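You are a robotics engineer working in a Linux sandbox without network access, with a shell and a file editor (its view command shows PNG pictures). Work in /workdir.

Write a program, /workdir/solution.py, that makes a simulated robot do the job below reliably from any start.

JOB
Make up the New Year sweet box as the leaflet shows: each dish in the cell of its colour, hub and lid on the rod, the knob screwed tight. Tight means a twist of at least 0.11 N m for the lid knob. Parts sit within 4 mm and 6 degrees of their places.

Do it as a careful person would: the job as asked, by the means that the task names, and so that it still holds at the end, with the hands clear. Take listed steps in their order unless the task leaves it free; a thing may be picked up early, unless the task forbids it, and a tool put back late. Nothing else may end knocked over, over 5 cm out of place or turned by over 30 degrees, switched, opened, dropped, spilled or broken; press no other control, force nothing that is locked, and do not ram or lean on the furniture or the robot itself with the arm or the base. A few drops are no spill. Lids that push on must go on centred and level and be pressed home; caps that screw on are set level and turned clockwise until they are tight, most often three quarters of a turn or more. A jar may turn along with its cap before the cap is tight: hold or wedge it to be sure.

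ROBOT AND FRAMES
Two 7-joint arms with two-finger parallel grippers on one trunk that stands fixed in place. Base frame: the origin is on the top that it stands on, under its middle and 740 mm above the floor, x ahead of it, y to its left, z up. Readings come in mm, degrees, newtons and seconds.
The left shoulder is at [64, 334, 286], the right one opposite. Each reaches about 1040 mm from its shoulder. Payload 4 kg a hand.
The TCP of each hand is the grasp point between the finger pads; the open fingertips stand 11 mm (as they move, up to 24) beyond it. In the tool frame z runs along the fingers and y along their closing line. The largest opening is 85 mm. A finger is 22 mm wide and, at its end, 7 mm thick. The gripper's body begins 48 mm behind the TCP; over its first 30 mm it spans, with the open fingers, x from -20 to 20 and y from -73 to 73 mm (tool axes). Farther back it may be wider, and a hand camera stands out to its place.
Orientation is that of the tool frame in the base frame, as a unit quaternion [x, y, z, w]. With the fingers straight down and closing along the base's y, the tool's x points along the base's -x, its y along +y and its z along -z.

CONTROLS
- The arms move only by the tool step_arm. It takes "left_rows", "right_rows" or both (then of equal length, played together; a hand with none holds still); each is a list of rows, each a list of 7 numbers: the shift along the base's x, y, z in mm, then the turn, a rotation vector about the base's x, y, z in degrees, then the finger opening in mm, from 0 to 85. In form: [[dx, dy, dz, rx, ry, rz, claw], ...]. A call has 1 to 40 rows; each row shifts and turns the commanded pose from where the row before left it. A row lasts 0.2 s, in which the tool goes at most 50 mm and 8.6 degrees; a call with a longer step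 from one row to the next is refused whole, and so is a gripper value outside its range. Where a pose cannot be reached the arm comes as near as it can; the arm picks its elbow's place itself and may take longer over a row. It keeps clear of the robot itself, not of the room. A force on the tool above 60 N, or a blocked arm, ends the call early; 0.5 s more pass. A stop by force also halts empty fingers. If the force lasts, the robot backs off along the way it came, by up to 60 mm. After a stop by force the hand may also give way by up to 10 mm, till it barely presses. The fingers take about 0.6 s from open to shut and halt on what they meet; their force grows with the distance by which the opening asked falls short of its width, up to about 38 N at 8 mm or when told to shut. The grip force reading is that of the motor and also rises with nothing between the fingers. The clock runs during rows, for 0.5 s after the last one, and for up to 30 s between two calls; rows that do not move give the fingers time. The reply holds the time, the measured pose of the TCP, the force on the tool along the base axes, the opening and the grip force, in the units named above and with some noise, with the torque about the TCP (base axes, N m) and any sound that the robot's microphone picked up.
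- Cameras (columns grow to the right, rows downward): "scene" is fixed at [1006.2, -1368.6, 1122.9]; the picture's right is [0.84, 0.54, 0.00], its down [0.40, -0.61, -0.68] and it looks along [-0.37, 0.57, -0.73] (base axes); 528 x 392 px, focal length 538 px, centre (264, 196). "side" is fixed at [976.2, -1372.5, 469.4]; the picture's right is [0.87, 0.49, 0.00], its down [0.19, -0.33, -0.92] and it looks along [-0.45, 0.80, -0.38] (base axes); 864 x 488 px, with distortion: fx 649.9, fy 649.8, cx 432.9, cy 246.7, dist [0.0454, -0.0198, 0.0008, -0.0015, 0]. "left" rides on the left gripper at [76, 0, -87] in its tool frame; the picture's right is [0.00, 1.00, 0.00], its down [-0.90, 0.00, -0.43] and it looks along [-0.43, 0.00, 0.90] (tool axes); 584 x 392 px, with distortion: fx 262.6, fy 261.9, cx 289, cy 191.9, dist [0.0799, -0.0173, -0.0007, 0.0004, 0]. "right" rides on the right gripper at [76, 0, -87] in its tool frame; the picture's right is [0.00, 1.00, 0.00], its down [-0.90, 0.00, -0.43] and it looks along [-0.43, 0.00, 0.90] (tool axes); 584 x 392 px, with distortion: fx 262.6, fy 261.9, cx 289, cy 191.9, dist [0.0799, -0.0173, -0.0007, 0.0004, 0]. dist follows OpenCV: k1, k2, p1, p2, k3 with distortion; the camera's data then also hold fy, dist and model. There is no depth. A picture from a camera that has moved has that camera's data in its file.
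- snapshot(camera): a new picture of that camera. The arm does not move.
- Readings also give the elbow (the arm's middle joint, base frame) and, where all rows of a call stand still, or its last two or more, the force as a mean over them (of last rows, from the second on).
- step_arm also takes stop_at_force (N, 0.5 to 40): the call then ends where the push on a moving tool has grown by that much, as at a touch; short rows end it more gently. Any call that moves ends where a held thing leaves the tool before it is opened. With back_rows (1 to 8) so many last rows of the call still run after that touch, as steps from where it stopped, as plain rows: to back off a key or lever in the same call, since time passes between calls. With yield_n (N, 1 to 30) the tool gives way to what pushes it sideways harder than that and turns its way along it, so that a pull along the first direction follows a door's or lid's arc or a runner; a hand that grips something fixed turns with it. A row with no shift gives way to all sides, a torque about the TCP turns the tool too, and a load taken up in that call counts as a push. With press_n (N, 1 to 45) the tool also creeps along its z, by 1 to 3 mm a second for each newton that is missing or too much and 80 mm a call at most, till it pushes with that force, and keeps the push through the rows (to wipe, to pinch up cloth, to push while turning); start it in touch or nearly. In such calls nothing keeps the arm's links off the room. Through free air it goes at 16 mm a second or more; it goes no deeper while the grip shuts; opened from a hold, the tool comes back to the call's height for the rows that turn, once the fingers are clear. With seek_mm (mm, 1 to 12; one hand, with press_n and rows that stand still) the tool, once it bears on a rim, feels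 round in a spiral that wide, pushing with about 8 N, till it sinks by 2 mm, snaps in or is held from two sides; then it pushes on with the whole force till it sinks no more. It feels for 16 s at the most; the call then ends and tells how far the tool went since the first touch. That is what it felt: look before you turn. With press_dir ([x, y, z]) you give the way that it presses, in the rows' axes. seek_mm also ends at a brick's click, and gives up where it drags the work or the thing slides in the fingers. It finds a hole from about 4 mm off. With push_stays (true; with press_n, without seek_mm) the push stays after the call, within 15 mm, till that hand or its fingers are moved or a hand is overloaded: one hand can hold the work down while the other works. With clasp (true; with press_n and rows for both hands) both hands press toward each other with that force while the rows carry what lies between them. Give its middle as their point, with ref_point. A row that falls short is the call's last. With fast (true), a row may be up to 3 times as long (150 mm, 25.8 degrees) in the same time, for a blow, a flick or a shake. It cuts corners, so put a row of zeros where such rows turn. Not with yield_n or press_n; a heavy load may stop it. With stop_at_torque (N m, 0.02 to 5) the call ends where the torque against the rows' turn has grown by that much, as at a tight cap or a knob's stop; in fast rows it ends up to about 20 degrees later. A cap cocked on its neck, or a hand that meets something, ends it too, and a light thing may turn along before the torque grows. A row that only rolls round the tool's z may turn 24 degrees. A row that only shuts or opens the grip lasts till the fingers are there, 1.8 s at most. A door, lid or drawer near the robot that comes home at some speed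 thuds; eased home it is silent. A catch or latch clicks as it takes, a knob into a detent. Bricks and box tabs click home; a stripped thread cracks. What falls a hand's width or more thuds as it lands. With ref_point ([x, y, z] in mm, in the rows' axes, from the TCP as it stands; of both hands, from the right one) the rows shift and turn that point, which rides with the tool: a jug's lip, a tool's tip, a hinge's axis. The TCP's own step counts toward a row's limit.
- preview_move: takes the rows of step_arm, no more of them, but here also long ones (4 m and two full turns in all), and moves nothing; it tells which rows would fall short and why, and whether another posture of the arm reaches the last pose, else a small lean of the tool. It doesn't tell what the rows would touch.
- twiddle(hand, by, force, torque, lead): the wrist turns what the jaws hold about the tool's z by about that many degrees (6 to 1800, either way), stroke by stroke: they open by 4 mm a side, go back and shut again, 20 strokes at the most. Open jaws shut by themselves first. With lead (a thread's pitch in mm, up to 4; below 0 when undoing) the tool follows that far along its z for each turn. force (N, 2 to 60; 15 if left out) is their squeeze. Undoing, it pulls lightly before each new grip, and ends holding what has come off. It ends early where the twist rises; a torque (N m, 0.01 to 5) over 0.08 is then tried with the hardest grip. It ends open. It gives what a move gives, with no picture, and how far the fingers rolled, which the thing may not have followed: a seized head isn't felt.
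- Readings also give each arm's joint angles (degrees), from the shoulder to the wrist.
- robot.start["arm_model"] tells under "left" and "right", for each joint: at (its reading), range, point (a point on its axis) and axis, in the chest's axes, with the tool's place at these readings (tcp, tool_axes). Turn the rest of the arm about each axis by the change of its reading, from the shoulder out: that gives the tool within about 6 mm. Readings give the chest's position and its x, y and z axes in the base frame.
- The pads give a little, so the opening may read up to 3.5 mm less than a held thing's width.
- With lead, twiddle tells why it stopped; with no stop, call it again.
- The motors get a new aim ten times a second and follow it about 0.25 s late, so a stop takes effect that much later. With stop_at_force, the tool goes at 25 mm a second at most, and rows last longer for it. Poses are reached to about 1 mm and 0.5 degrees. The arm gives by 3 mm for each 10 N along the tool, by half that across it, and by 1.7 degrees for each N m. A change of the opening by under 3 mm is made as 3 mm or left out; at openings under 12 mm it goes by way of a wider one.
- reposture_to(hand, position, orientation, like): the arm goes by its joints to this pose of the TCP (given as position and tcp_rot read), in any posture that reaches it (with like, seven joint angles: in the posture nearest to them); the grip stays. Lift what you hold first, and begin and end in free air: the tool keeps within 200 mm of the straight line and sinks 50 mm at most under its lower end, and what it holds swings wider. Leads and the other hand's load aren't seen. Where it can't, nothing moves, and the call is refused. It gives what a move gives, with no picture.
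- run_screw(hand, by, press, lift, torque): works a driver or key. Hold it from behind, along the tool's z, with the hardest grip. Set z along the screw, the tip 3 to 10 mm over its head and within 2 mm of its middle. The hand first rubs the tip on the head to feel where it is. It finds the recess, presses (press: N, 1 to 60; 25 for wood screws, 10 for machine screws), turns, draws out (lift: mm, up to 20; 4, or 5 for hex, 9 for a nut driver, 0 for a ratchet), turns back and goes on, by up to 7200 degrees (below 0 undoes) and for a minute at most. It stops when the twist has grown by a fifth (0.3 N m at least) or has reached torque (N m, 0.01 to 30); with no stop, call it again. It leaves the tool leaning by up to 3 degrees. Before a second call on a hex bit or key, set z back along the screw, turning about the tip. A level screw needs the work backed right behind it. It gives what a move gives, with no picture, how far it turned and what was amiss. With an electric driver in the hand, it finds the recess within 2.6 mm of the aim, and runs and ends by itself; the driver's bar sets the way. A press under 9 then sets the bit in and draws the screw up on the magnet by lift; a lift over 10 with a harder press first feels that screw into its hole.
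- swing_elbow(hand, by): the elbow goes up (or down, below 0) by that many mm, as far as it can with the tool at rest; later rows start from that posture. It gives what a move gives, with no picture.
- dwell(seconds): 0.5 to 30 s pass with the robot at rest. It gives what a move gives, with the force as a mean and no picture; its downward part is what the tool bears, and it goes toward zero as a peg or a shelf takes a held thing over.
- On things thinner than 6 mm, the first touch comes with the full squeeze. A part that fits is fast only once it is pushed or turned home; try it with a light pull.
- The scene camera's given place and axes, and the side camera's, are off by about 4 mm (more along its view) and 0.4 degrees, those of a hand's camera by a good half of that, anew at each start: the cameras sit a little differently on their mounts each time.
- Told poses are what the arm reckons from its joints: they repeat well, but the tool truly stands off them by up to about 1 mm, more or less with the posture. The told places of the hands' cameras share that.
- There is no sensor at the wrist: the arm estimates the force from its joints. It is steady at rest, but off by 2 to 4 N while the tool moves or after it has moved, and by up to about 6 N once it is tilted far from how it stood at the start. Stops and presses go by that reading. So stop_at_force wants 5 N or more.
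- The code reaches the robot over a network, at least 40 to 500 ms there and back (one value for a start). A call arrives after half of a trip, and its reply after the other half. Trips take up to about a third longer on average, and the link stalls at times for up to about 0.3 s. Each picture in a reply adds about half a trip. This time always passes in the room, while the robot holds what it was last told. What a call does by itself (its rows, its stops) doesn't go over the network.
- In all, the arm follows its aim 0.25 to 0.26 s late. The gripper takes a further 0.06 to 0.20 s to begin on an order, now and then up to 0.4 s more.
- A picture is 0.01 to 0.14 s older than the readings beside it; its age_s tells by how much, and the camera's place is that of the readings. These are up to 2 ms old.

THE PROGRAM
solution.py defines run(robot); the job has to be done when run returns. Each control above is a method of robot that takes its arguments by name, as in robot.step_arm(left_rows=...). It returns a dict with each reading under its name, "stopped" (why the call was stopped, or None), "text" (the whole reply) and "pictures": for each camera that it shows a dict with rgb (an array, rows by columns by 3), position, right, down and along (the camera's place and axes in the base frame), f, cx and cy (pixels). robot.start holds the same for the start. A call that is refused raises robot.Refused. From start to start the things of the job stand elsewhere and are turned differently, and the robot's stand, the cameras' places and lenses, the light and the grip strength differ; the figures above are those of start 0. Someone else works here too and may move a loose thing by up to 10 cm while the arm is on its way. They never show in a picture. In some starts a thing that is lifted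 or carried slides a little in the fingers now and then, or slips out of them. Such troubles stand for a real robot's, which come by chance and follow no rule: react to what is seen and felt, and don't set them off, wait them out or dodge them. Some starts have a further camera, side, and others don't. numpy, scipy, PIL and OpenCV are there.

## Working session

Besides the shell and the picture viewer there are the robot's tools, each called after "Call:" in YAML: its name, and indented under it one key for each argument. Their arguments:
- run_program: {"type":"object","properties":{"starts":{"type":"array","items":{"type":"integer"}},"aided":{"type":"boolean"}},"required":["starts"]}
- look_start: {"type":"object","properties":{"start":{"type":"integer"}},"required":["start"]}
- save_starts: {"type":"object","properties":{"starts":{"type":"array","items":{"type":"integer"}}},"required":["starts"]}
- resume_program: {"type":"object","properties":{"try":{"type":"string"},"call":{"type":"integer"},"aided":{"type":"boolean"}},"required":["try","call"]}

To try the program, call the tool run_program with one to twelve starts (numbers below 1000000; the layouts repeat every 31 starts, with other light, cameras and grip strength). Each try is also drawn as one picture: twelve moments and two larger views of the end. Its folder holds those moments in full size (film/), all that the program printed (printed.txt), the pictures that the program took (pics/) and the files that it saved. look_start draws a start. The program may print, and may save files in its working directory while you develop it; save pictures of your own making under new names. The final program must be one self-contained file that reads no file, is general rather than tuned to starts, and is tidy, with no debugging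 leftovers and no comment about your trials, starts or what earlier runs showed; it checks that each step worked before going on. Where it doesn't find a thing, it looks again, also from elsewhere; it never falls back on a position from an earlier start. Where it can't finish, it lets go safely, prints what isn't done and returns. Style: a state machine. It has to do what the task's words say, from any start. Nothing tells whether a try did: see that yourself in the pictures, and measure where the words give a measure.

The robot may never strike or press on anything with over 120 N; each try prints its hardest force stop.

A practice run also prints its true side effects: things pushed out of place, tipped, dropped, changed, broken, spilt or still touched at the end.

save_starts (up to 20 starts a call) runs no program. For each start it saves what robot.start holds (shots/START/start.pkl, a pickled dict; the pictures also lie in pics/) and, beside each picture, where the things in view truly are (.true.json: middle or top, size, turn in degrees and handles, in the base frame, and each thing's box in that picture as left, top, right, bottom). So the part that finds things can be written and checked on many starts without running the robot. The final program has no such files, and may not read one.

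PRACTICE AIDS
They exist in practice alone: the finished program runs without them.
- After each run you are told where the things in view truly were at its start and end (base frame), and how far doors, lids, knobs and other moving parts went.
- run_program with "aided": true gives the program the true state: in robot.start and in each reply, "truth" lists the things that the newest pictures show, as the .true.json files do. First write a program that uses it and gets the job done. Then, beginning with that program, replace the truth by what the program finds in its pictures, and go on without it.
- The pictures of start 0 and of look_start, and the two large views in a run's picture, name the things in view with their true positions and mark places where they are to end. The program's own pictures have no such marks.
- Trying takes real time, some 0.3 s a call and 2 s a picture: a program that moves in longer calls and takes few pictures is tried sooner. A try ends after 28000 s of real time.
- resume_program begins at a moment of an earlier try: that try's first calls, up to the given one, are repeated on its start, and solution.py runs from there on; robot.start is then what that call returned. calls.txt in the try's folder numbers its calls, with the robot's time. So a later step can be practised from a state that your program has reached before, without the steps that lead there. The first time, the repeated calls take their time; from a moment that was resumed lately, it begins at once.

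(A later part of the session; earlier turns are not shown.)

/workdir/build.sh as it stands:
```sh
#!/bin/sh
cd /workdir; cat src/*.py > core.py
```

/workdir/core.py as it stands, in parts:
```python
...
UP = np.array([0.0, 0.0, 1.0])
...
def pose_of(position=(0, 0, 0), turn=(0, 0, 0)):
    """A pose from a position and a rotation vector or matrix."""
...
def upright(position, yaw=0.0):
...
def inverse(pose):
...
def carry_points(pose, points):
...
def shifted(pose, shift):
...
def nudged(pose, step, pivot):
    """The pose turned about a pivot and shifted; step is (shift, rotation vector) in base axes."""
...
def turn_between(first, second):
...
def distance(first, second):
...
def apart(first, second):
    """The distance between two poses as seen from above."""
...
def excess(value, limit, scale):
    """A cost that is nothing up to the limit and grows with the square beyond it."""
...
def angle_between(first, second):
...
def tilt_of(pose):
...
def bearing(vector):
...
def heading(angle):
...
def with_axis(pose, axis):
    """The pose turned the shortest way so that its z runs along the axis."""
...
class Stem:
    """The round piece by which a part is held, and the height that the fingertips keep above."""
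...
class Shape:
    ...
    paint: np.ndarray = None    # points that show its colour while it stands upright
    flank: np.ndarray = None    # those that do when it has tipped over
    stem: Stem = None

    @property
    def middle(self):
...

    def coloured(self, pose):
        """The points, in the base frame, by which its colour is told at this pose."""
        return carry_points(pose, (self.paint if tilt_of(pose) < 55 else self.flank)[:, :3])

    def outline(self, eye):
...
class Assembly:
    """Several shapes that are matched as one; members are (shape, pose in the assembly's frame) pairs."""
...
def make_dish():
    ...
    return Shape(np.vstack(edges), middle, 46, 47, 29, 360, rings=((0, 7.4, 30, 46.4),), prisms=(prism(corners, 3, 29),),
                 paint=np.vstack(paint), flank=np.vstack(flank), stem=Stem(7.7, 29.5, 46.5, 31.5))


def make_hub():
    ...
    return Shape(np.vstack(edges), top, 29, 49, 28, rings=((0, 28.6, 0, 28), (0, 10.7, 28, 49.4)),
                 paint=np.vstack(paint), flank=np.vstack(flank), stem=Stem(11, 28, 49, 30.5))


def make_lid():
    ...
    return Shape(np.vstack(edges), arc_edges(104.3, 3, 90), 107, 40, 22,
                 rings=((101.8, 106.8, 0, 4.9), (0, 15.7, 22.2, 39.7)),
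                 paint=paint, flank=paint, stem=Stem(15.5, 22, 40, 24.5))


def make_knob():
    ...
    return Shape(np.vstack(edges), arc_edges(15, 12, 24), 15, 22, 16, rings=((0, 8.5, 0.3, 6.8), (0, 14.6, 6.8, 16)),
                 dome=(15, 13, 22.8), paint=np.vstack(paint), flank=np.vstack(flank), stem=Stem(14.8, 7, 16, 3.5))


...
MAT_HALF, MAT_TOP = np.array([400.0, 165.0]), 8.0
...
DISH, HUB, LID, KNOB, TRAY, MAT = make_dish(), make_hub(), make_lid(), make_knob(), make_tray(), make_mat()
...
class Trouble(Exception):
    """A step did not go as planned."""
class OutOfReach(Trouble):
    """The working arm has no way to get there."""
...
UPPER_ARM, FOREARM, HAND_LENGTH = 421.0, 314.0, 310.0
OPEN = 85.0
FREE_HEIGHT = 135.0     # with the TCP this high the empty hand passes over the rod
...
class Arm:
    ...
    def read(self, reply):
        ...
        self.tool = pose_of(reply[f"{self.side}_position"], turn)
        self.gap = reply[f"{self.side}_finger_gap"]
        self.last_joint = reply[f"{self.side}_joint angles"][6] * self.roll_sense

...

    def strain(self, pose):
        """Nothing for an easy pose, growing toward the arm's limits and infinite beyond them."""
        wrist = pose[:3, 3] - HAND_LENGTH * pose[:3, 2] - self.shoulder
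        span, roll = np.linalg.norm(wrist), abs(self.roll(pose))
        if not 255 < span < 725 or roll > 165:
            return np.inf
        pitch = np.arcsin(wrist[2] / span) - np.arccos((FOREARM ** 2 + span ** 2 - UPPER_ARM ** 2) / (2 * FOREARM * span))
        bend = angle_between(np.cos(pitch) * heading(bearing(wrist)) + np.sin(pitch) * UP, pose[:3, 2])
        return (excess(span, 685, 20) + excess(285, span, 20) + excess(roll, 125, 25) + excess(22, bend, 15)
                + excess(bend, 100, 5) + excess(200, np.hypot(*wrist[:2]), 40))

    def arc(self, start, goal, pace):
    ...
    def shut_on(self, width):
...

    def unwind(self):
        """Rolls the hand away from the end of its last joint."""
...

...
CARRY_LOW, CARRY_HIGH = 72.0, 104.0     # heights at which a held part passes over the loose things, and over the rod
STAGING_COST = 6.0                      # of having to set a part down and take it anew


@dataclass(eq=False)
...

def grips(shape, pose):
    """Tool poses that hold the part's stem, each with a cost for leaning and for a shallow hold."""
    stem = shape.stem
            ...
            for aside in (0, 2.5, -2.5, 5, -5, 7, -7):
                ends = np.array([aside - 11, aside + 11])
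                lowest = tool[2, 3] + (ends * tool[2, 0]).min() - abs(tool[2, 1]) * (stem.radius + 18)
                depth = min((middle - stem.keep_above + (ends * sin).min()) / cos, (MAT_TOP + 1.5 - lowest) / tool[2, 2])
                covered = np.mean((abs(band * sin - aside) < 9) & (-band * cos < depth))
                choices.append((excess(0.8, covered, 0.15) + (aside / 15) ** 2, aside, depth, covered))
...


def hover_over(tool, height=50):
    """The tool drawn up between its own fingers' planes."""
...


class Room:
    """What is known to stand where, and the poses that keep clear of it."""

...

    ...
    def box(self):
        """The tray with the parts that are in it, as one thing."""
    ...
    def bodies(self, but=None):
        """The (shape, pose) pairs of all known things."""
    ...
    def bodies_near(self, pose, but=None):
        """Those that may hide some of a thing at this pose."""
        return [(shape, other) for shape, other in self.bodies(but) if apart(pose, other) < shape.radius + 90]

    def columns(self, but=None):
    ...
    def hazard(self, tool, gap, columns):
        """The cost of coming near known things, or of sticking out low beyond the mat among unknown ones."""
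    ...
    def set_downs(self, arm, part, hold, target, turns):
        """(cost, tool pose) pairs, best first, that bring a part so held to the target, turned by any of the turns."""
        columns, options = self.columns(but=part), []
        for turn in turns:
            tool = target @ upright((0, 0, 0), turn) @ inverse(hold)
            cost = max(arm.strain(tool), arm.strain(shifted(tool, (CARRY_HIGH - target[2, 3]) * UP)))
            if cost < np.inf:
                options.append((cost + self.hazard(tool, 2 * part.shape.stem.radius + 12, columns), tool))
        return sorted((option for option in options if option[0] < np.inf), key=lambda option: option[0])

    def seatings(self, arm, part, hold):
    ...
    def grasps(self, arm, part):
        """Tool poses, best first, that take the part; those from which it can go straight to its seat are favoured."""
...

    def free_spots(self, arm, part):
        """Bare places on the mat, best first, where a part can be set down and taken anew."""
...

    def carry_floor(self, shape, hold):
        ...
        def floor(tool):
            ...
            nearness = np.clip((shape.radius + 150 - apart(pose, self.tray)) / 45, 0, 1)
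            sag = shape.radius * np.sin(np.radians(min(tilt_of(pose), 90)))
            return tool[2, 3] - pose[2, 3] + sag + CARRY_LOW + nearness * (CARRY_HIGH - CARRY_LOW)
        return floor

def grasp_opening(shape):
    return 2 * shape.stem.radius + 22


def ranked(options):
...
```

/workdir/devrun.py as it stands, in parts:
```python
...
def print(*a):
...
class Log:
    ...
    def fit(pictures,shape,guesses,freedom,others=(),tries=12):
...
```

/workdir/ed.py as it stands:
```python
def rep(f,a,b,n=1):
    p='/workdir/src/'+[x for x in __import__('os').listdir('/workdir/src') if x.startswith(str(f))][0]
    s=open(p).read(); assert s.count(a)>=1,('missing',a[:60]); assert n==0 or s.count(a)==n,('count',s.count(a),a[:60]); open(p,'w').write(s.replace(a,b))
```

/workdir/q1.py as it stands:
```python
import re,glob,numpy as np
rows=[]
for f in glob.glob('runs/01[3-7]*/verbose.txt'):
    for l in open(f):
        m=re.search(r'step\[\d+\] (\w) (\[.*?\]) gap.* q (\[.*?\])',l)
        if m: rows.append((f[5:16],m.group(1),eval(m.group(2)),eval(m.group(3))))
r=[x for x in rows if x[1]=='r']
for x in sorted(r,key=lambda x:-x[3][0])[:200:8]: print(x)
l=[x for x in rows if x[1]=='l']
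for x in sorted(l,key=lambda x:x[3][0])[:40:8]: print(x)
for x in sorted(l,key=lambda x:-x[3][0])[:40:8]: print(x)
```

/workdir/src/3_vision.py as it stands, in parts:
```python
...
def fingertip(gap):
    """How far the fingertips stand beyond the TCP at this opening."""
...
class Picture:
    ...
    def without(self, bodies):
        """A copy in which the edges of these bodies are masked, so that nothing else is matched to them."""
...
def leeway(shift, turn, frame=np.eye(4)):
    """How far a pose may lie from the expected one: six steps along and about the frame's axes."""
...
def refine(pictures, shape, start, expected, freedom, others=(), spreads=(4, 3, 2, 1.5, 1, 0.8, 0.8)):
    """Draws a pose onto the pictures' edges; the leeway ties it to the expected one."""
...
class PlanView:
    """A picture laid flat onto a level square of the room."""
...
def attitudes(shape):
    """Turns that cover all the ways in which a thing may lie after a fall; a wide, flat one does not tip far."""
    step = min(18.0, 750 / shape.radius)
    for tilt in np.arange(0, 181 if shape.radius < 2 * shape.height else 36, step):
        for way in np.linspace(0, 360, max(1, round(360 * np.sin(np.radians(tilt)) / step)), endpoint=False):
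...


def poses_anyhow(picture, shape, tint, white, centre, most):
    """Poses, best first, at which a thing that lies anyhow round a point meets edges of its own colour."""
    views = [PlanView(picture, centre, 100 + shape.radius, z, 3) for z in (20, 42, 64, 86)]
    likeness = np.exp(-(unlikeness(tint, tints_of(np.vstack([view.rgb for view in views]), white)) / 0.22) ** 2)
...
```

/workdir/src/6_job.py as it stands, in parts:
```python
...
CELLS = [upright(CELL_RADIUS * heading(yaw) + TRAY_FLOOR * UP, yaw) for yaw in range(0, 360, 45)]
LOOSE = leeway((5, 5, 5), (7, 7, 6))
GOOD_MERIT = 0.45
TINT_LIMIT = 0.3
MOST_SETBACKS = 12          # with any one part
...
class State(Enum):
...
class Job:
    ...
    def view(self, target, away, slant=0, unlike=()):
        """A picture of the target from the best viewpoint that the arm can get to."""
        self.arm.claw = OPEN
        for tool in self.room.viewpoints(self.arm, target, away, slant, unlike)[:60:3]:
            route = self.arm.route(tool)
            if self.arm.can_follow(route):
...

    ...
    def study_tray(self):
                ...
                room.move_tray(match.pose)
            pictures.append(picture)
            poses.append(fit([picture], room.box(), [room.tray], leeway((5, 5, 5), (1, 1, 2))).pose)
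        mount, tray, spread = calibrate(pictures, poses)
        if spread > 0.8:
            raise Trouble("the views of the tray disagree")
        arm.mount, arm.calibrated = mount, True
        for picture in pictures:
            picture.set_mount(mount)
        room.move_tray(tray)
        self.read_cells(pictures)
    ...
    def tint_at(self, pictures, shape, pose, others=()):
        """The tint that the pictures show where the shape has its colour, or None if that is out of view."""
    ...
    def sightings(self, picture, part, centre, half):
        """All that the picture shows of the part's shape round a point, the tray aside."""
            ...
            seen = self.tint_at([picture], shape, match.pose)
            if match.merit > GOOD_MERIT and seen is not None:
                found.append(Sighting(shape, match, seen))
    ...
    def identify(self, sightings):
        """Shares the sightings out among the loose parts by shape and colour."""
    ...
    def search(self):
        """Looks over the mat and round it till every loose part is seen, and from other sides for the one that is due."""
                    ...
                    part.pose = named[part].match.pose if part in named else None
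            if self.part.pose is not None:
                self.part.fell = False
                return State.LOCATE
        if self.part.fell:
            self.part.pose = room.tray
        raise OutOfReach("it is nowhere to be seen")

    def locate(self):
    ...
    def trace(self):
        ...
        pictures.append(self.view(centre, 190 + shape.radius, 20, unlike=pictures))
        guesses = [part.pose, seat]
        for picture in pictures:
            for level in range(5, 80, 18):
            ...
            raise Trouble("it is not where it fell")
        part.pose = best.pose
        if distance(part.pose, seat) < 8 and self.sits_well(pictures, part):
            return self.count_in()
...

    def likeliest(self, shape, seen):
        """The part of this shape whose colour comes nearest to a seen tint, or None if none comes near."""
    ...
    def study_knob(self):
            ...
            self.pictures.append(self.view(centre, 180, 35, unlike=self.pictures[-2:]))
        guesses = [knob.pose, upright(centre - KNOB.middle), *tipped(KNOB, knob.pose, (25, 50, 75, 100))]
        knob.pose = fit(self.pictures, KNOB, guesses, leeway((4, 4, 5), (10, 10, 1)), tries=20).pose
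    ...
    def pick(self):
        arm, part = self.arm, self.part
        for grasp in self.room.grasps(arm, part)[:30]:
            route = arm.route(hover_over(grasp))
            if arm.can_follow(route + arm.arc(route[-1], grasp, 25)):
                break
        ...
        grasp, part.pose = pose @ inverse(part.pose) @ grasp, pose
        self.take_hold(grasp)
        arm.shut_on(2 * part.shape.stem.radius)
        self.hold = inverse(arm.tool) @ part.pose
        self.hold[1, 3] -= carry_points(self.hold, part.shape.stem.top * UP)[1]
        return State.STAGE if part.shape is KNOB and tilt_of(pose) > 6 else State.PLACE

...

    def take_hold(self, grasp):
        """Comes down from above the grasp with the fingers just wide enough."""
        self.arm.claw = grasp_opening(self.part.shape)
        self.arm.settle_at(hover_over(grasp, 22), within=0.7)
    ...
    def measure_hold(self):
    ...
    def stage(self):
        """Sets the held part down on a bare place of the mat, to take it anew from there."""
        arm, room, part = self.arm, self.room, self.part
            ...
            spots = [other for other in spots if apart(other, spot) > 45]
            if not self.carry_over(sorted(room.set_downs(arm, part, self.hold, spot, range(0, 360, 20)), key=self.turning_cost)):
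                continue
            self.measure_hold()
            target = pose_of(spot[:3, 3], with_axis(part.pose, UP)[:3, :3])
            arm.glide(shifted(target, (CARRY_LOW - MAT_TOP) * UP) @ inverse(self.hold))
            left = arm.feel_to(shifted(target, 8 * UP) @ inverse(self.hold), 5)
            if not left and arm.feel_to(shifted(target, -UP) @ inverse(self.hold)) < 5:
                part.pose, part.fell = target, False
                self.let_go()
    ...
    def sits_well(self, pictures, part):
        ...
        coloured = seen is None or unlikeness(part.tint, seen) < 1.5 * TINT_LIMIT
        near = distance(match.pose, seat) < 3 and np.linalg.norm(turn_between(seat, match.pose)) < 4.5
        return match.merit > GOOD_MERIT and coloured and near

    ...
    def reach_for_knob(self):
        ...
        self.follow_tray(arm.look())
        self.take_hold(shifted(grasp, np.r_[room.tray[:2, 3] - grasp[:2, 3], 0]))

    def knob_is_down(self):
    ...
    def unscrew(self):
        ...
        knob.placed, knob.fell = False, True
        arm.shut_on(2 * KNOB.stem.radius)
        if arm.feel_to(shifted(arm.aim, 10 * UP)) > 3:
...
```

View /workdir/shots/5/pics/000_scene.png

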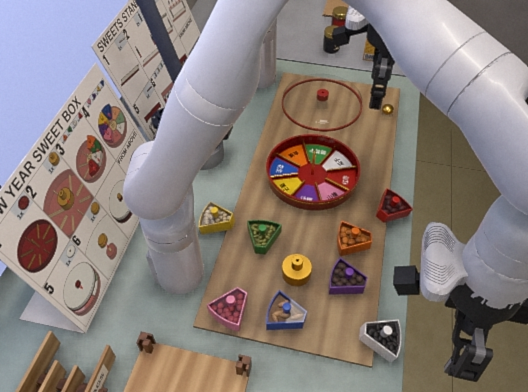

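```bash
cd /workdir; cat >> q1.py <<'E'
print()
def elbow(x):
    a,b=np.radians(x[3][:2]); s=np.array([64,334 if x[1]=='l' else -334,286]); return s+421*np.array([np.sin(b)*np.cos(a),np.sin(b)*np.sin(a),np.cos(b)])
E=np.array([elbow(x) for x in rows])
for key,name in ((E[:,0],'x'),(E[:,2],'z'),(abs(E[:,1]),'|y|')):
    print(name,np.percentile(key,[0,.1,1,5,50]).round()); seen=set()
    for i in np.argsort(key):
        if rows[i][0] not in seen and len(seen)<7: seen.add(rows[i][0]); print('  ',rows[i],E[i].round())
E
python q1.py | sed -n '/^$/,$p'; python - <<'E'
import pickle,json,glob
s=pickle.load(open('/workdir/shots/5/start.pkl','rb'))
print(s['arm_model']['right'])
for n in (0,1,2,3,4,5,10,19,27):
  try:
    t=json.load(open(f'/workdir/shots/{n}/pics/000_scene.true.json'))
    t=t['things'] if isinstance(t,dict) and 'things' in t else t
    if n in(0,5): print(n,[(x['name'][:14],x.get('centre') or x.get('top'),x['size']) for x in t if not any(k in x['name'] for k in ('dish','hub','knob','lid'))])
  except Exception as e: print(n,e)
E
```

```text
x [-228. -228.  -36.   53.  263.]
   ('017_start5/', 'r', [119.8, -172.3, 307.4], [155, 50, 141, 120, -20, 94, -55]) [-228. -198.  557.]
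   ('017_start4/', 'r', [209.0, -483.4, 305.1], [36, -44, 45, 122, 25, 80, 17]) [-173. -506.  589.]
   ('017_start2/', 'r', [61.8, -457.3, 308.4], [-22, -37, 40, 123, 11, 88, 92]) [-171. -239.  622.]
   ('017_start7/', 'r', [208.5, -480.4, 306.4], [20, -34, 44, 122, 16, 74, 34]) [-157. -415.  635.]
   ('017_start1/', 'r', [62.2, -454.3, 304.2], [-27, -35, 40, 124, 10, 86, 98]) [-151. -224.  631.]
   ('013_start5/', 'r', [214.9, -20.8, 196.0], [-50, -44, -82, 118, -44, 64, -8]) [-124. -110.  589.]
   ('014_start4/', 'r', [265.4, -534.6, 170.6], [67, -65, 69, 128, 54, 79, 23]) [ -85. -685.  464.]
z [293. 366. 388. 437. 589.]
   ('014_start19', 'r', [486.6, 250.3, 51.7], [10, 89, -79, 64, 47, 45, 54]) [ 479. -261.  293.]
   ('014_start4/', 'r', [623.8, -558.7, 69.3], [128, -80, 96, 61, 70, 91, 98]) [ 319. -661.  359.]
   ('014_start22', 'r', [824.4, -743.7, 57.8], [135, -79, 122, 43, 75, 44, -29]) [ 356. -626.  366.]
   ('017_start4/', 'r', [541.5, -649.9, 81.9], [126, -78, 106, 45, 62, 105, 1]) [ 306. -667.  374.]
   ('017_start2/', 'r', [779.4, -759.6, 246.6], [2, 78, 101, 51, -77, 59, -12]) [ 476. -320.  374.]
   ('017_start3/', 'r', [771.5, -774.3, 59.8], [-47, 77, -53, 41, 58, 48, -12]) [ 344. -634.  381.]
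   ('013_start4/', 'r', [578.1, -671.9, 71.1], [129, -76, 105, 58, 81, 97, 41]) [ 321. -651.  388.]
|y| [  0.   2.  26. 115. 453.]
   ('014_start19', 'r', [276.7, 314.3, 80.1], [63, 63, -32, 50, 38, 70, -76]) [234.   0. 477.]
   ('017_start5/', 'r', [337.3, 250.7, 306.7], [89, 52, 65, 43, -40, 94, -37]) [ 70.  -2. 545.]
   ('013_start5/', 'r', [268.9, -16.6, 110.8], [-80, -52, -100, 112, -55, 71, -64]) [  6.  -7. 545.]
   ('017_start2/', 'r', [362.5, -313.8, 308.2], [72, 48, 134, 117, -44, 95, 69]) [161. -36. 568.]
   ('017_start4/', 'r', [342.9, -200.9, 306.4], [91, 42, 127, 115, -44, 94, 95]) [ 59. -52. 599.]
   ('014_start10', 'r', [250.2, 197.1, 57.0], [52, 54, -36, 79, 34, 58, -51]) [274. -66. 533.]
   ('017_start7/', 'r', [408.0, -305.3, 148.8], [-114, -41, -95, 122, -45, 51, -12]) [176. -82. 604.]
{'at': [11.42, 29.81, 48.46, 82.84, -22.48, 77.25, -141.85], 'range': [[-175.0, 175.0], [-126.0, 126.0], [-175.0, 175.0], [2.0, 145.0], [-175.0, 175.0], [-117.0, 117.0], [-175.0, 175.0]], 'point': [[60.0, -330.0, -128.3], [61.1, -335.3, 0.0], [164.8, -320.8, 182.6], [270.6, -295.1, 362.8], [433.7, -415.8, 314.7], [515.1, -479.5, 291.5], [515.6, -479.4, 124.1]], 'axis': [[0.0, 0.0, 1.0], [-0.198, 0.9802, 0.0], [-0.4873, -0.0984, -0.8677], [0.5053, 0.7786, -0.3721], [-0.7673, 0.6027, 0.219], [0.6179, 0.7863, 0.0011], [-0.0021, 0.0002, 1.0]], 'slides': [False, False, False, False, False, False, False], 'tcp': [515.9, -479.4, -18.0], 'tool_axes': [[-1.0, 0.0001, -0.002], [0.0001, 1.0, -0.0002], [0.0021, -0.0002, -1.0]]}
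0 [('labelled board', [315.0, 33.0, 30.0], [260.0, 6.0, 50.0]), ('end board', [341.0, 58.0, 30.0], [170.0, 6.0, 50.0]), ('end board', [366.0, 83.0, 30.0], [170.0, 6.0, 50.0]), ('back board', [392.0, 109.0, 30.0], [260.0, 6.0, 50.0]), ('board rack', [354.0, 71.0, 10.0], [150.0, 132.0, 20.0])]
5 [('round sweet bo', [270.0, -14.0, 50.0], [214.0, 214.0, 84.0]), ('sweet box boar', [285.0, -34.0, 4.0], [800.0, 330.0, 8.0])]
```

```bash
cd /workdir; cp -r src src_before5; cat > p1.py <<'E'
from ed import rep
# shapes
rep(2,'''    flank: np.ndarray = None    # those that do when it has tipped over
    stem: Stem = None
''','''    flank: np.ndarray = None    # those that do when it has tipped over
    stem: Stem = None
    waist: float = 0.0          # the width of its body along x, by which it is held when it has tipped over
''')
rep(2,'''    def coloured(self, pose):
        """The points, in the base frame, by which its colour is told at this pose."""
        return carry_points(pose, (self.paint if tilt_of(pose) < 55 else self.flank)[:, :3])
''','''    def overturned(self, pose):
        return self.waist > 0 and tilt_of(pose) > 62

    def grip_width(self, pose):
        return self.waist if self.overturned(pose) else 2 * self.stem.radius

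    def lowest(self, pose):
        return float(carry_points(pose, np.vstack([self.edges[:, :3], self.height * UP]))[:, 2].min())

    def coloured(self, pose):
        """The points, in the base frame, by which its colour is told at this pose."""
        return carry_points(pose, (self.flank if self.overturned(pose) else self.paint)[:, :3])
''')
rep(2,'stem=Stem(7.7, 29.5, 46.5, 31.5))','stem=Stem(7.7, 29.5, 46.5, 31.5), waist=68)')
rep(2,'stem=Stem(11, 28, 49, 30.5))','stem=Stem(11, 28, 49, 30.5), waist=57.5)')
rep(2,'''                 rings=((101.8, 106.8, 0, 4.9), (0, 15.7, 22.2, 39.7)),
                 paint=paint, flank=paint, stem=Stem(15.5, 22, 40, 24.5))''','''                 rings=((101.8, 106.8, 0, 4.9), (0, 15.7, 22.2, 39.7)), paint=paint, stem=Stem(15.5, 22, 40, 24.5))''')
rep(2,'stem=Stem(14.8, 7, 16, 3.5))','stem=Stem(14.8, 7, 16, 3.5), waist=29.6)')
# vision
rep(3,'''    """Turns that cover all the ways in which a thing may lie after a fall; a wide, flat one does not tip far."""''','''    """Turns that cover all the ways in which a thing may lie after a fall."""''')
rep(3,'181 if shape.radius < 2 * shape.height else 36','181 if shape.waist else 36')
rep(3,'''def poses_anyhow(picture, shape, tint, white, centre, most):''','''def poses_anyhow(picture, shape, tint, white, centre, half, most):''')
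rep(3,'PlanView(picture, centre, 100 + shape.radius, z, 3)','PlanView(picture, centre, half + shape.radius, z, 3)')
# arm
rep(4,'''        self.gap = reply[f"{self.side}_finger_gap"]
''','''        self.gap, self.elbow = reply[f"{self.side}_finger_gap"], np.array(reply[f"{self.side}_elbow"])
''')
rep(4,'''    def strain(self, pose):
        """Nothing for an easy pose, growing toward the arm's limits and infinite beyond them."""
        wrist = pose[:3, 3] - HAND_LENGTH * pose[:3, 2] - self.shoulder
        span, roll = np.linalg.norm(wrist), abs(self.roll(pose))
        if not 255 < span < 725 or roll > 165:
            return np.inf
        pitch = np.arcsin(wrist[2] / span) - np.arccos((FOREARM ** 2 + span ** 2 - UPPER_ARM ** 2) / (2 * FOREARM * span))
        bend = angle_between(np.cos(pitch) * heading(bearing(wrist)) + np.sin(pitch) * UP, pose[:3, 2])
        return (excess(span, 685, 20) + excess(285, span, 20) + excess(roll, 125, 25) + excess(22, bend, 15)
                + excess(bend, 100, 5) + excess(200, np.hypot(*wrist[:2]), 40))
''','''    def wrist(self, pose):
        """Where the wrist is for a pose of the tool, from the shoulder."""
        return pose[:3, 3] - HAND_LENGTH * pose[:3, 2] - self.shoulder

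    def strain(self, pose):
        """Nothing for an easy pose, growing toward the arm's limits and infinite beyond them or with the elbow far back."""
        wrist = self.wrist(pose)
        span, roll = np.linalg.norm(wrist), abs(self.roll(pose))
        if not 255 < span < 725 or roll > 165:
            return np.inf
        stoop = np.arccos(wrist[2] / span) - np.arccos((UPPER_ARM ** 2 + span ** 2 - FOREARM ** 2) / (2 * UPPER_ARM * span))
        elbow = UPPER_ARM * (np.sin(stoop) * heading(bearing(wrist)) + np.cos(stoop) * UP)
        if np.degrees(stoop) < -6 or elbow[0] < -110:
            return np.inf
        bend = angle_between((wrist - elbow) / FOREARM, pose[:3, 2])
        return (excess(span, 685, 20) + excess(285, span, 20) + excess(roll, 125, 25) + excess(22, bend, 15)
                + excess(bend, 100, 5) + excess(200, np.hypot(*wrist[:2]), 40) + excess(10, np.degrees(stoop), 6))
''')
rep(4,'''    def unwind(self):''','''    def raise_elbow(self):
        """Swings the elbow back up if it has wandered off to one side."""
        if abs((self.elbow - self.shoulder) @ heading(bearing(self.wrist(self.tool)) + 90)) > 110:
            self.read(self.robot.swing_elbow(hand=self.side, by=250))

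    def unwind(self):''')
# planning
rep(5,'''def grips(shape, pose):
    """Tool poses that hold the part's stem''','''def depth_to_mat(tool, width):
    """How far beyond a tool's origin the fingertips may reach, with a thing so wide between them, and spare the mat."""
    lowest = tool[2, 3] - 11 * abs(tool[2, 0]) - abs(tool[2, 1]) * (width / 2 + 18)
    return (MAT_TOP + 1.5 - lowest) / tool[2, 2]


def stem_grips(shape, pose):
    """Tool poses that hold the part's stem''')
rep(5,'''                ends = np.array([aside - 11, aside + 11])
                lowest = tool[2, 3] + (ends * tool[2, 0]).min() - abs(tool[2, 1]) * (stem.radius + 18)
                depth = min((middle - stem.keep_above + (ends * sin).min()) / cos, (MAT_TOP + 1.5 - lowest) / tool[2, 2])
''','''                depth = min((middle - stem.keep_above + aside * sin - 11 * abs(sin)) / cos,
                            depth_to_mat(shifted(tool, aside * tool[:3, 0]), 2 * stem.radius))
''')
rep(5,'''def hover_over(''','''def waist_grips(shape, pose):
    """Tool poses that hold an overturned part round its body, each with a cost for the tilt that it cannot undo."""
    for turn in (90, 270) if shape.symmetry else range(0, 360, 15):
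        for lean in range(-180, 180, 6):
            tool = pose @ upright(0.6 * shape.deck * UP, turn) @ pose_of(turn=(0, 180 + lean, 0))
            depth = min(10.0, depth_to_mat(tool, shape.waist)) if tool[2, 2] < -0.6 else 0.0
            if depth > 2:
                cost = max(0, abs(lean) - MOST_LEAN) / 6 + excess(7, depth, 3) + (angle_between(-tool[:3, 2], UP) / 35) ** 2
                yield tool @ pose_of((0, 0, depth - fingertip(shape.waist))), cost


def landing(shape, pose, spot, tilt):
    """The pose with which a part rests on a spot when it is turned from this pose to that tilt."""
    axis = np.cos(np.radians(tilt)) * UP + np.sin(np.radians(tilt)) * heading(bearing(pose[:3, 2]))
    turned = with_axis(pose, axis)
    return shifted(turned, spot[:3, 3] - (*carry_points(turned, shape.middle)[:2], shape.lowest(turned)))


def hover_over(''')
rep(5,'''STAGING_COST = 6.0                      # of having to set a part down and take it anew
''','''STAGING_COST = 6.0                      # of having to set a part down and take it anew
MOST_LEAN = 50                          # of the hand off the vertical when it sets a part down
''')
rep(5,'''turned by any of the turns."""
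        columns, options = self.columns(but=part), []
        for turn in turns:
            tool = target @ upright((0, 0, 0), turn) @ inverse(hold)
''','''turned by any of the turns."""
        columns, options = self.columns(but=part), []
        gap = (arm.load or 2 * part.shape.stem.radius) + 12
        for turn in turns:
            tool = nudged(target, np.r_[0, 0, 0, turn * UP], carry_points(target, part.shape.middle)) @ inverse(hold)
''')
rep(5,'self.hazard(tool, 2 * part.shape.stem.radius + 12, columns)','self.hazard(tool, gap, columns)')
rep(5,'''        columns, options = self.columns(but=part), []
        for tool, cost in grips(part.shape, part.pose):
            cost += max(arm.strain(tool), arm.strain(shifted(tool, (FREE_HEIGHT - tool[2, 3]) * UP)))
            if cost < np.inf:
                cost += self.hazard(tool, grasp_opening(part.shape), columns) + self.hazard(hover_over(tool), OPEN, columns) / 4
                options.append((cost + abs(arm.roll(tool) - arm.roll(arm.aim)) / 300, tool))
        totals = []
''','''        columns, options, overturned = self.columns(but=part), [], part.shape.overturned(part.pose)
        opening = grasp_opening(part.shape.grip_width(part.pose))
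        for tool, cost in (waist_grips if overturned else stem_grips)(part.shape, part.pose):
            cost += max(arm.strain(tool), arm.strain(shifted(tool, (FREE_HEIGHT - tool[2, 3]) * UP)))
            if cost < np.inf:
                cost += self.hazard(tool, opening, columns) + self.hazard(hover_over(tool), OPEN, columns) / 4
                options.append((cost + abs(arm.roll(tool) - arm.roll(arm.aim)) / 300, tool))
        if overturned:
            return ranked(options)
        totals = []
''')
rep(5,'''    def free_spots(self''','''    def stagings(self, arm, part, hold, spot):
        """Set-downs on a spot that leave the part as nearly upright as the hand can lean."""
        shape, toward_hand = part.shape, -hold[2, :3]
        hinge = heading(bearing(toward_hand) - 90)
        options = []
        for tilt in {max(0.0, angle_between(toward_hand, UP) - MOST_LEAN + spare) for spare in (0, 8, 16)}:
            target = landing(shape, pose_of(turn=tilt * hinge), spot, tilt)
            options += [(cost + (3 + tilt / 5 if tilt else 0), tool)
                        for cost, tool in self.set_downs(arm, part, hold, target, range(0, 360, 20))]
        return options

    def free_spots(self''')
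rep(5,'''            sag = shape.radius * np.sin(np.radians(min(tilt_of(pose), 90)))
            return tool[2, 3] - pose[2, 3] + sag + CARRY_LOW + nearness * (CARRY_HIGH - CARRY_LOW)''','''            return tool[2, 3] - min(pose[2, 3], shape.lowest(pose)) + CARRY_LOW + nearness * (CARRY_HIGH - CARRY_LOW)''')
rep(5,'''def grasp_opening(shape):
    return 2 * shape.stem.radius + 22''','''def grasp_opening(width):
    return min(width + 22, OPEN)''')
# job
rep(6,'''        self.arm.claw = OPEN
        for tool in self.room.viewpoints''','''        self.arm.claw = OPEN
        self.arm.raise_elbow()
        for tool in self.room.viewpoints''')
rep(6,'''        arm, part = self.arm, self.part
        for grasp in self.room.grasps(arm, part)[:30]:''','''        arm, part = self.arm, self.part
        overturned, width = part.shape.overturned(part.pose), part.shape.grip_width(part.pose)
        arm.raise_elbow()
        for grasp in self.room.grasps(arm, part)[:30]:''')
rep(6,'''        self.take_hold(grasp)
        arm.shut_on(2 * part.shape.stem.radius)
''','''        self.take_hold(grasp, width)
        arm.shut_on(width)
''')
rep(6,'return State.STAGE if part.shape is KNOB and tilt_of(pose) > 6 else State.PLACE','return State.STAGE if overturned or (part.shape is KNOB and tilt_of(pose) > 6) else State.PLACE')
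rep(6,'''    def take_hold(self, grasp):''','''    def take_hold(self, grasp, width):''')
rep(6,'grasp_opening(self.part.shape)','grasp_opening(width)')
rep(6,'''grasp[:2, 3], 0]))
''','''grasp[:2, 3], 0]), KNOB.waist)
''')
rep(6,'arm.shut_on(2 * KNOB.stem.radius)','arm.shut_on(KNOB.waist)')
rep(6,'''        """Sets the held part down on a bare place of the mat, to take it anew from there."""''','''        """Sets the held part down on a bare place of the mat, as nearly upright as can be, to take it anew from there."""''')
rep(6,'''sorted(room.set_downs(arm, part, self.hold, spot, range(0, 360, 20)), key=self.turning_cost)):
                continue
            self.measure_hold()
            target = pose_of(spot[:3, 3], with_axis(part.pose, UP)[:3, :3])
''','''sorted(room.stagings(arm, part, self.hold, spot), key=self.turning_cost)):
                continue
            tilt = round(tilt_of(arm.aim @ self.hold) / 2) * 2
            self.measure_hold()
            target = landing(part.shape, part.pose, spot, tilt)
''')
rep(6,'part.pose, part.fell = target, False','part.pose, part.fell = target, tilt > 4')
rep(6,'(25, 50, 75, 100))]','range(25, 180, 25))]')
s=open('src/6_job.py').read()
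a=s.index('        guesses = [part.pose, seat]\n'); b=s.index('        part.pose = best.pose\n')
s=s[:a]+'''        best = self.find_anyhow(pictures, centre, 100, [part.pose, seat])
        if best is None:
            part.pose = None
            raise Trouble("it is not where it fell")
'''+s[b:]
s=s.replace('''    def likeliest(self''','''    def find_anyhow(self, pictures, centre, half, hints=()):
        """The best match round a point for the part that is due, however it lies, or None."""
        part, shape, room = self.part, self.part.shape, self.room
        boxed = [(member, room.tray @ seat) for member, seat in room.box().members]
        masked = [picture.without(boxed) for picture in pictures]

        def has_its_colour(pose):
            seen = self.tint_at(pictures, shape, pose)
            return seen is not None and self.likeliest(shape, seen) is part

        guesses = [pose for picture in pictures
                   for pose in poses_anyhow(picture, shape, part.tint, self.arm.white, np.r_[centre[:2], 40], half, 60)]
        rough = [refine(masked, shape, guess, guess, ROUGH, spreads=(6, 5, 4, 3, 2, 1.5, 1, 0.8))
                 for guess in guesses if has_its_colour(guess)]
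        guesses = [*hints, *(match.pose for match in sorted(rough, key=lambda match: -match.evidence)[:12])]
        matches = [fit(masked, shape, [guess], LOOSE, near(boxed, guess), tries=16) for guess in guesses]
        matches = [match for match in matches if match.merit > SURE_MERIT and has_its_colour(match.pose)]
        return max(matches, key=lambda match: match.evidence, default=None)

    def likeliest(self''')
open('src/6_job.py','w').write(s)
rep(6,'''LOOSE = leeway((5, 5, 5), (7, 7, 6))
GOOD_MERIT = 0.45
''','''LOOSE, ROUGH = leeway((5, 5, 5), (7, 7, 6)), leeway((6, 6, 12), (10, 10, 10))
GOOD_MERIT, SURE_MERIT = 0.45, 0.53
''')
rep(5,'''        """Those that may hide some of a thing at this pose."""
        return [(shape, other) for shape, other in self.bodies(but) if apart(pose, other) < shape.radius + 90]
''','''        return near(self.bodies(but), pose)
''')
rep(5,'''class Room:''','''def near(bodies, pose):
    """Those of the (shape, pose) pairs that may hide some of a thing at this pose."""
    return [(shape, other) for shape, other in bodies if apart(pose, other) < shape.radius + 90]


class Room:''')
rep(6,'''        near = distance(match.pose, seat) < 3 and np.linalg.norm(turn_between(seat, match.pose)) < 4.5
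        return match.merit > GOOD_MERIT and coloured and near''','''        close = distance(match.pose, seat) < 3 and np.linalg.norm(turn_between(seat, match.pose)) < 4.5
        return match.merit > GOOD_MERIT and coloured and close''')
rep(6,'''            if self.part.pose is not None:
                self.part.fell = False
                return State.LOCATE
        if self.part.fell:
            self.part.pose = room.tray
        raise OutOfReach("it is nowhere to be seen")
''','''            if self.part.pose is not None:
                return State.CHOOSE
        self.part.pose, self.part.fell = room.tray, True
        raise OutOfReach("it is nowhere to be seen")
''')
rep(6,'''                pictures.append(picture)
                for part in kinds:
                    sightings += self.sightings(picture, part, target, 330)
''','''                pictures.append(picture)
                for part in kinds:
                    sightings += self.sightings(picture, part, target, 330)
                if self.part.fell or spots is rounds[1]:
                    match = self.find_anyhow([picture], target, 170)
                    if match is not None:
                        self.part.pose, self.part.fell = match.pose, True
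                        return State.CHOOSE
''')
E
python p1.py && ./build.sh && sed -i 's/who not in (.sightings.,.trace.)/who not in ("sightings","trace","find_anyhow")/' devrun.py && python -c "import core" && grep -n "def search" -A36 src/6_job.py
```

```text
277:    def search(self):
278-        """Looks over the mat and round it till every loose part is seen, and from other sides for the one that is due."""
279-        room, sightings, pictures = self.room, [], []
280-        missing = [part for part in self.parts if not part.placed and part.pose is None]
281-        kinds = {part.shape: part for part in reversed(missing)}.values()
282-        rounds = ([(x, y) for x in (-300, 0, 300) for y in (-110, 110)],
283-                  [(x, y) for x in (-440, -150, 150, 440) for y in (-190, 0, 190)])
284-        for spots in rounds:
285-            targets = [carry_points(room.mat, (x, y, 0)) for x, y in spots]
286-            while targets and any(part.pose is None for part in missing):
287-                targets.sort(key=lambda target: -np.linalg.norm(target - self.arm.tool[:3, 3]))
288-                target = targets.pop()
289-                try:
290-                    picture = self.view(target, 400, unlike=pictures[-1:] if spots is rounds[1] else ())
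291-                except OutOfReach:
292-                    continue
293-                pictures.append(picture)
294-                for part in kinds:
295-                    sightings += self.sightings(picture, part, target, 330)
296-                if self.part.fell or spots is rounds[1]:
297-                    match = self.find_anyhow([picture], target, 170)
298-                    if match is not None:
299-                        self.part.pose, self.part.fell = match.pose, True
300-                        return State.CHOOSE
301-                named = self.identify(sightings)
302-                for part in missing:
303-                    part.pose = named[part].match.pose if part in named else None
304-            if self.part.pose is not None:
305-                return State.CHOOSE
306-        self.part.pose, self.part.fell = room.tray, True
307-        raise OutOfReach("it is nowhere to be seen")
308-
309-    def locate(self):
310-        """Takes a close look at the part that is due; someone may have moved it."""
311-        part = self.part
312-        for _ in range(3):
313-            centre = carry_points(part.pose, part.shape.deck * UP)
```

```bash
cd /workdir; cat > p2.py <<'E'
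from ed import rep
rep(2,'np.vstack([self.edges[:, :3], self.height * UP])','np.vstack([self.edges[:, :3], np.zeros(3), self.height * UP])')
rep(5,'min(pose[2, 3], shape.lowest(pose))','shape.lowest(pose)')
rep(6,'''shifted(target, 8 * UP) @ inverse(self.hold), 5)''','''shifted(target, 10 * UP) @ inverse(self.hold), 5)''')
rep(6,'''@ inverse(self.hold)) < 5:''','''@ inverse(self.hold)) < 7:''')
s=open('src/6_job.py').read()
a=s.index('    def search(self):'); b=s.index('    def locate(self):')
s=s[:a]+'''    def search(self):
        """Looks over the mat and round it till every loose part is seen, and from other sides for the one that is due."""
        room, due, sightings = self.room, self.part, []
        missing = [part for part in self.parts if not part.placed and part.pose is None]
        kinds = {part.shape: part for part in reversed(missing)}.values()
        rounds = ([(x, y) for x in (-300, 0, 300) for y in (-110, 110)],
                  [(x, y) for x in (-440, -150, 150, 440) for y in (-190, 0, 190)])
        for spots in rounds:
            targets, looks = [carry_points(room.mat, (x, y, 0)) for x, y in spots], []
            while targets and any(part.pose is None for part in missing):
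                targets.sort(key=lambda target: -np.linalg.norm(target - self.arm.tool[:3, 3]))
                target = targets.pop()
                try:
                    picture = self.view(target, 400, unlike=[looks[-1][0]] if looks and spots is rounds[1] else ())
                except OutOfReach:
                    continue
                looks.append((picture, target))
                for part in kinds:
                    sightings += self.sightings(picture, part, target, 330)
                named = self.identify(sightings)
                for part in missing:
                    part.pose = named[part].match.pose if part in named else None
            if due.pose is None:
                matches = [match for picture, target in looks if (match := self.find_anyhow([picture], target, 170))]
                if matches:
                    due.pose, due.fell = max(matches, key=lambda match: match.merit).pose, True
            if due.pose is not None:
                return State.CHOOSE
        due.pose, due.fell = room.tray, True
        raise OutOfReach("it is nowhere to be seen")

'''+s[b:]
open('src/6_job.py','w').write(s)
rep(6,'if match.merit > GOOD_MERIT and seen is not None:','if match.merit > (SURE_MERIT if part.fell else GOOD_MERIT) and seen is not None:')
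E
python p2.py && ./build.sh; grep -h -A1 "sightings" runs/017_start[247]/verbose.txt | grep -o "hub (.*" | awk '{print $2,$3,$4,$10,$12,$14,$15,$16,$17,$18,$19,$20,$21,$22,$23}' | sort | uniq | awk 'NR%3==0' | head -20
cat > tr4.py <<'E'
from tr2 import *
def setup(R,f):
    j=job_for(R,f); bodies=[(SH[a],b) for a,b in f['bodies']]
    j.room.box=lambda: Assembly([(a,inverse(f['tray'])@b) for a,b in bodies if apart(b,f['tray'])<90],34)
    return j
def e(f,t,m): return np.linalg.norm(carry_points(m.pose,CEN[NM[f['part'][-3:]]])-t['centre'])+abs(tilt_of(m.pose)-t['tilt'])/2
NM={'ish':'DISH','hub':'HUB','lid':'LID','nob':'KNOB'}
def work(i):
    R,f,t=C[i]; j=setup(R,f); t0=time.time()
    P=[R.pic(n) for n in f['pics']]
    centre=np.array([*(np.array(t['centre'][:2])+np.random.default_rng(i).normal(size=2)*30),40.])
    m=j.find_anyhow(P,centre,100,[upright((*centre[:2],8))])
    return '%s %s %s tilt %d -> %s %.0fs'%(R.name[4:],f['part'][:6],f['pics'],t['tilt'],m and '%.2f/%d err %.1f'%(m.merit,m.evidence,e(f,t,m)),time.time()-t0)
def work2(a):
    name,k=a; R=Run(name); F=[f for f in R.fits if f['who']=='sightings' and f['caller'] in('search',) and f['part']==k]
    seen=[]; out=[]
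    for f in F:
        if f['pics'] in seen: continue
        key={'hub':'hub','lid':'box lid'}.get(k,k); t=[v for n,v in f['truth'].items() if key in n]
        if not t or t[0]['tilt']<60: continue
        seen.append(f['pics']); t=t[0]
        if len(seen)>8: break
        P=R.pic(f['pics'][0]); j=setup(R,f); d=P.tool[:3,:3]@np.array([-np.sin(np.radians(12)),0,np.cos(np.radians(12))]); c=P.eye+400*d
        m=j.find_anyhow([P],c,170)
        out.append('%s %s %s off %.0f tilt %d -> %s'%(name,k,f['pics'],abs(c[:2]-t['centre'][:2]).max(),t['tilt'],m and '%.2f/%d err %.1f'%(m.merit,m.evidence,e(f,t,m))))
    return '\n'.join(out)
if __name__=='__main__':
    p=Pool(2)
    for r in p.imap(work,range(len(C))): print(r,flush=True)
    for r in p.imap(work2,sorted({(R.name,f['part']) for R,f,t in C if t['tilt']>60})): print(r,flush=True)
E
OMP_NUM_THREADS=1 timeout 570 python tr4.py
```

```text
(374.6 -426.5 4.1) 0.74 0.06 centre d [-3.4 0.9 -4.4] tilt 0   
(377.4 -427.7 6.4) 0.74 0.22 centre d [-0.4 -0.1 -2.1] tilt 0   
(377.9 -427.2 4.7) 0.74 0.02 centre d [ 0.1 0.3 -3.8] tilt 0  
(443.6 -341.9 1.5) 0.46 0.23 centre d [-30.4 89.1 -9. ] tilt 90  
(446.8 -692.3 3.1) 0.46 0.22 centre d [ -24.5 -261.1 -7.4] tilt 90  
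(447.4 -692.8 3.8) 0.46 0.23 centre d [ -24.3 -261.5 -6.7] tilt 90  
(call 104, 182s,            
(call 160, 241s,            
(call 253, 385s,            
(call 39, 72s,            
(call 62, 114s,            
start1 hub [53, 56] tilt 0 -> 0.73/75 err 2.2 4s
start1 kumqua [73, 76] tilt 84 -> None 32s
start2 hub [49, 52] tilt 90 -> 0.73/79 err 0.7 4s
start3 hub [51, 54] tilt 0 -> 0.69/80 err 2.0 4s
start3 green  [112, 115] tilt 0 -> 0.78/124 err 1.5 32s
start3 melon  [153, 156] tilt 0 -> 0.84/58 err 1.3 32s
start3 red da [173, 176] tilt 13 -> 0.84/115 err 0.8 32s
start3 dried  [248, 251] tilt 10 -> 0.79/66 err 1.2 31s
start3 lotus  [285, 288] tilt 8 -> 0.87/142 err 0.9 30s
start3 lid [351, 354] tilt 20 -> 0.79/157 err 0.9 6s
start4 green  [97, 100] tilt 33 -> 0.73/118 err 0.4 30s
start4 melon  [137, 140] tilt 26 -> 0.80/90 err 0.9 31s
start4 lotus  [239, 242] tilt 0 -> 0.88/135 err 1.4 30s
start4 peanut [275, 278] tilt 0 -> 0.81/122 err 0.8 29s
start4 peanut [290, 293] tilt 0 -> 0.80/135 err 1.6 29s
start4 lid [336, 339] tilt 22 -> 0.77/145 err 1.7 6s
start5 green  [96, 99] tilt 18 -> 0.61/58 err 1.6 30s
start5 melon  [136, 139] tilt 134 -> 0.68/52 err 2.2 31s
start7 hub [53, 56] tilt 90 -> 0.60/57 err 1.2 4s
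017_start1 kumquat dish [79] off 145 tilt 84 -> 0.65/12 err 121.2
017_start1 kumquat dish [82] off 133 tilt 84 -> None
017_start1 kumquat dish [85] off 343 tilt 84 -> 0.70/28 err 478.9
017_start1 kumquat dish [88] off 360 tilt 84 -> None
017_start1 kumquat dish [91] off 232 tilt 84 -> 0.53/8 err 98.5
017_start1 kumquat dish [94] off 224 tilt 84 -> None
017_start1 kumquat dish [97] off 176 tilt 84 -> 0.61/30 err 2.0
017_start1 kumquat dish [100] off 50 tilt 84 -> 0.54/4 err 115.2
017_start2 hub [55] off 107 tilt 90 -> 0.66/40 err 4.8
017_start2 hub [58] off 160 tilt 90 -> None
017_start2 hub [61] off 262 tilt 90 -> None
017_start2 hub [70] off 473 tilt 90 -> None
017_start2 hub [82] off 155 tilt 90 -> 0.65/34 err 124.6
017_start2 hub [85] off 78 tilt 90 -> None
017_start2 hub [88] off 213 tilt 90 -> None
017_start2 hub [91] off 320 tilt 90 -> 0.59/28 err 185.6
017_start5 melon seed dish [142] off 147 tilt 134 -> 0.69/28 err 4.6
017_start5 melon seed dish [145] off 308 tilt 134 -> None
017_start5 melon seed dish [148] off 307 tilt 134 -> None
017_start5 melon seed dish [151] off 151 tilt 134 -> None
017_start5 melon seed dish [194] off 295 tilt 134 -> None
017_start5 melon seed dish [197] off 296 tilt 134 -> None
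017_start5 melon seed dish [200] off 388 tilt 134 -> 0.60/40 err 433.5
017_start5 melon seed dish [206] off 304 tilt 134 -> None
017_start7 hub [59] off 160 tilt 90 -> 0.76/43 err 4.0
017_start7 hub [62] off 249 tilt 90 -> None
017_start7 hub [68] off 249 tilt 90 -> None
017_start7 hub [74] off 249 tilt 90 -> None
017_start7 hub [77] off 161 tilt 90 -> 0.76/43 err 4.3
017_start7 hub [83] off 460 tilt 90 -> None
017_start7 hub [86] off 207 tilt 90 -> None
017_start7 hub [89] off 119 tilt 90 -> None
```

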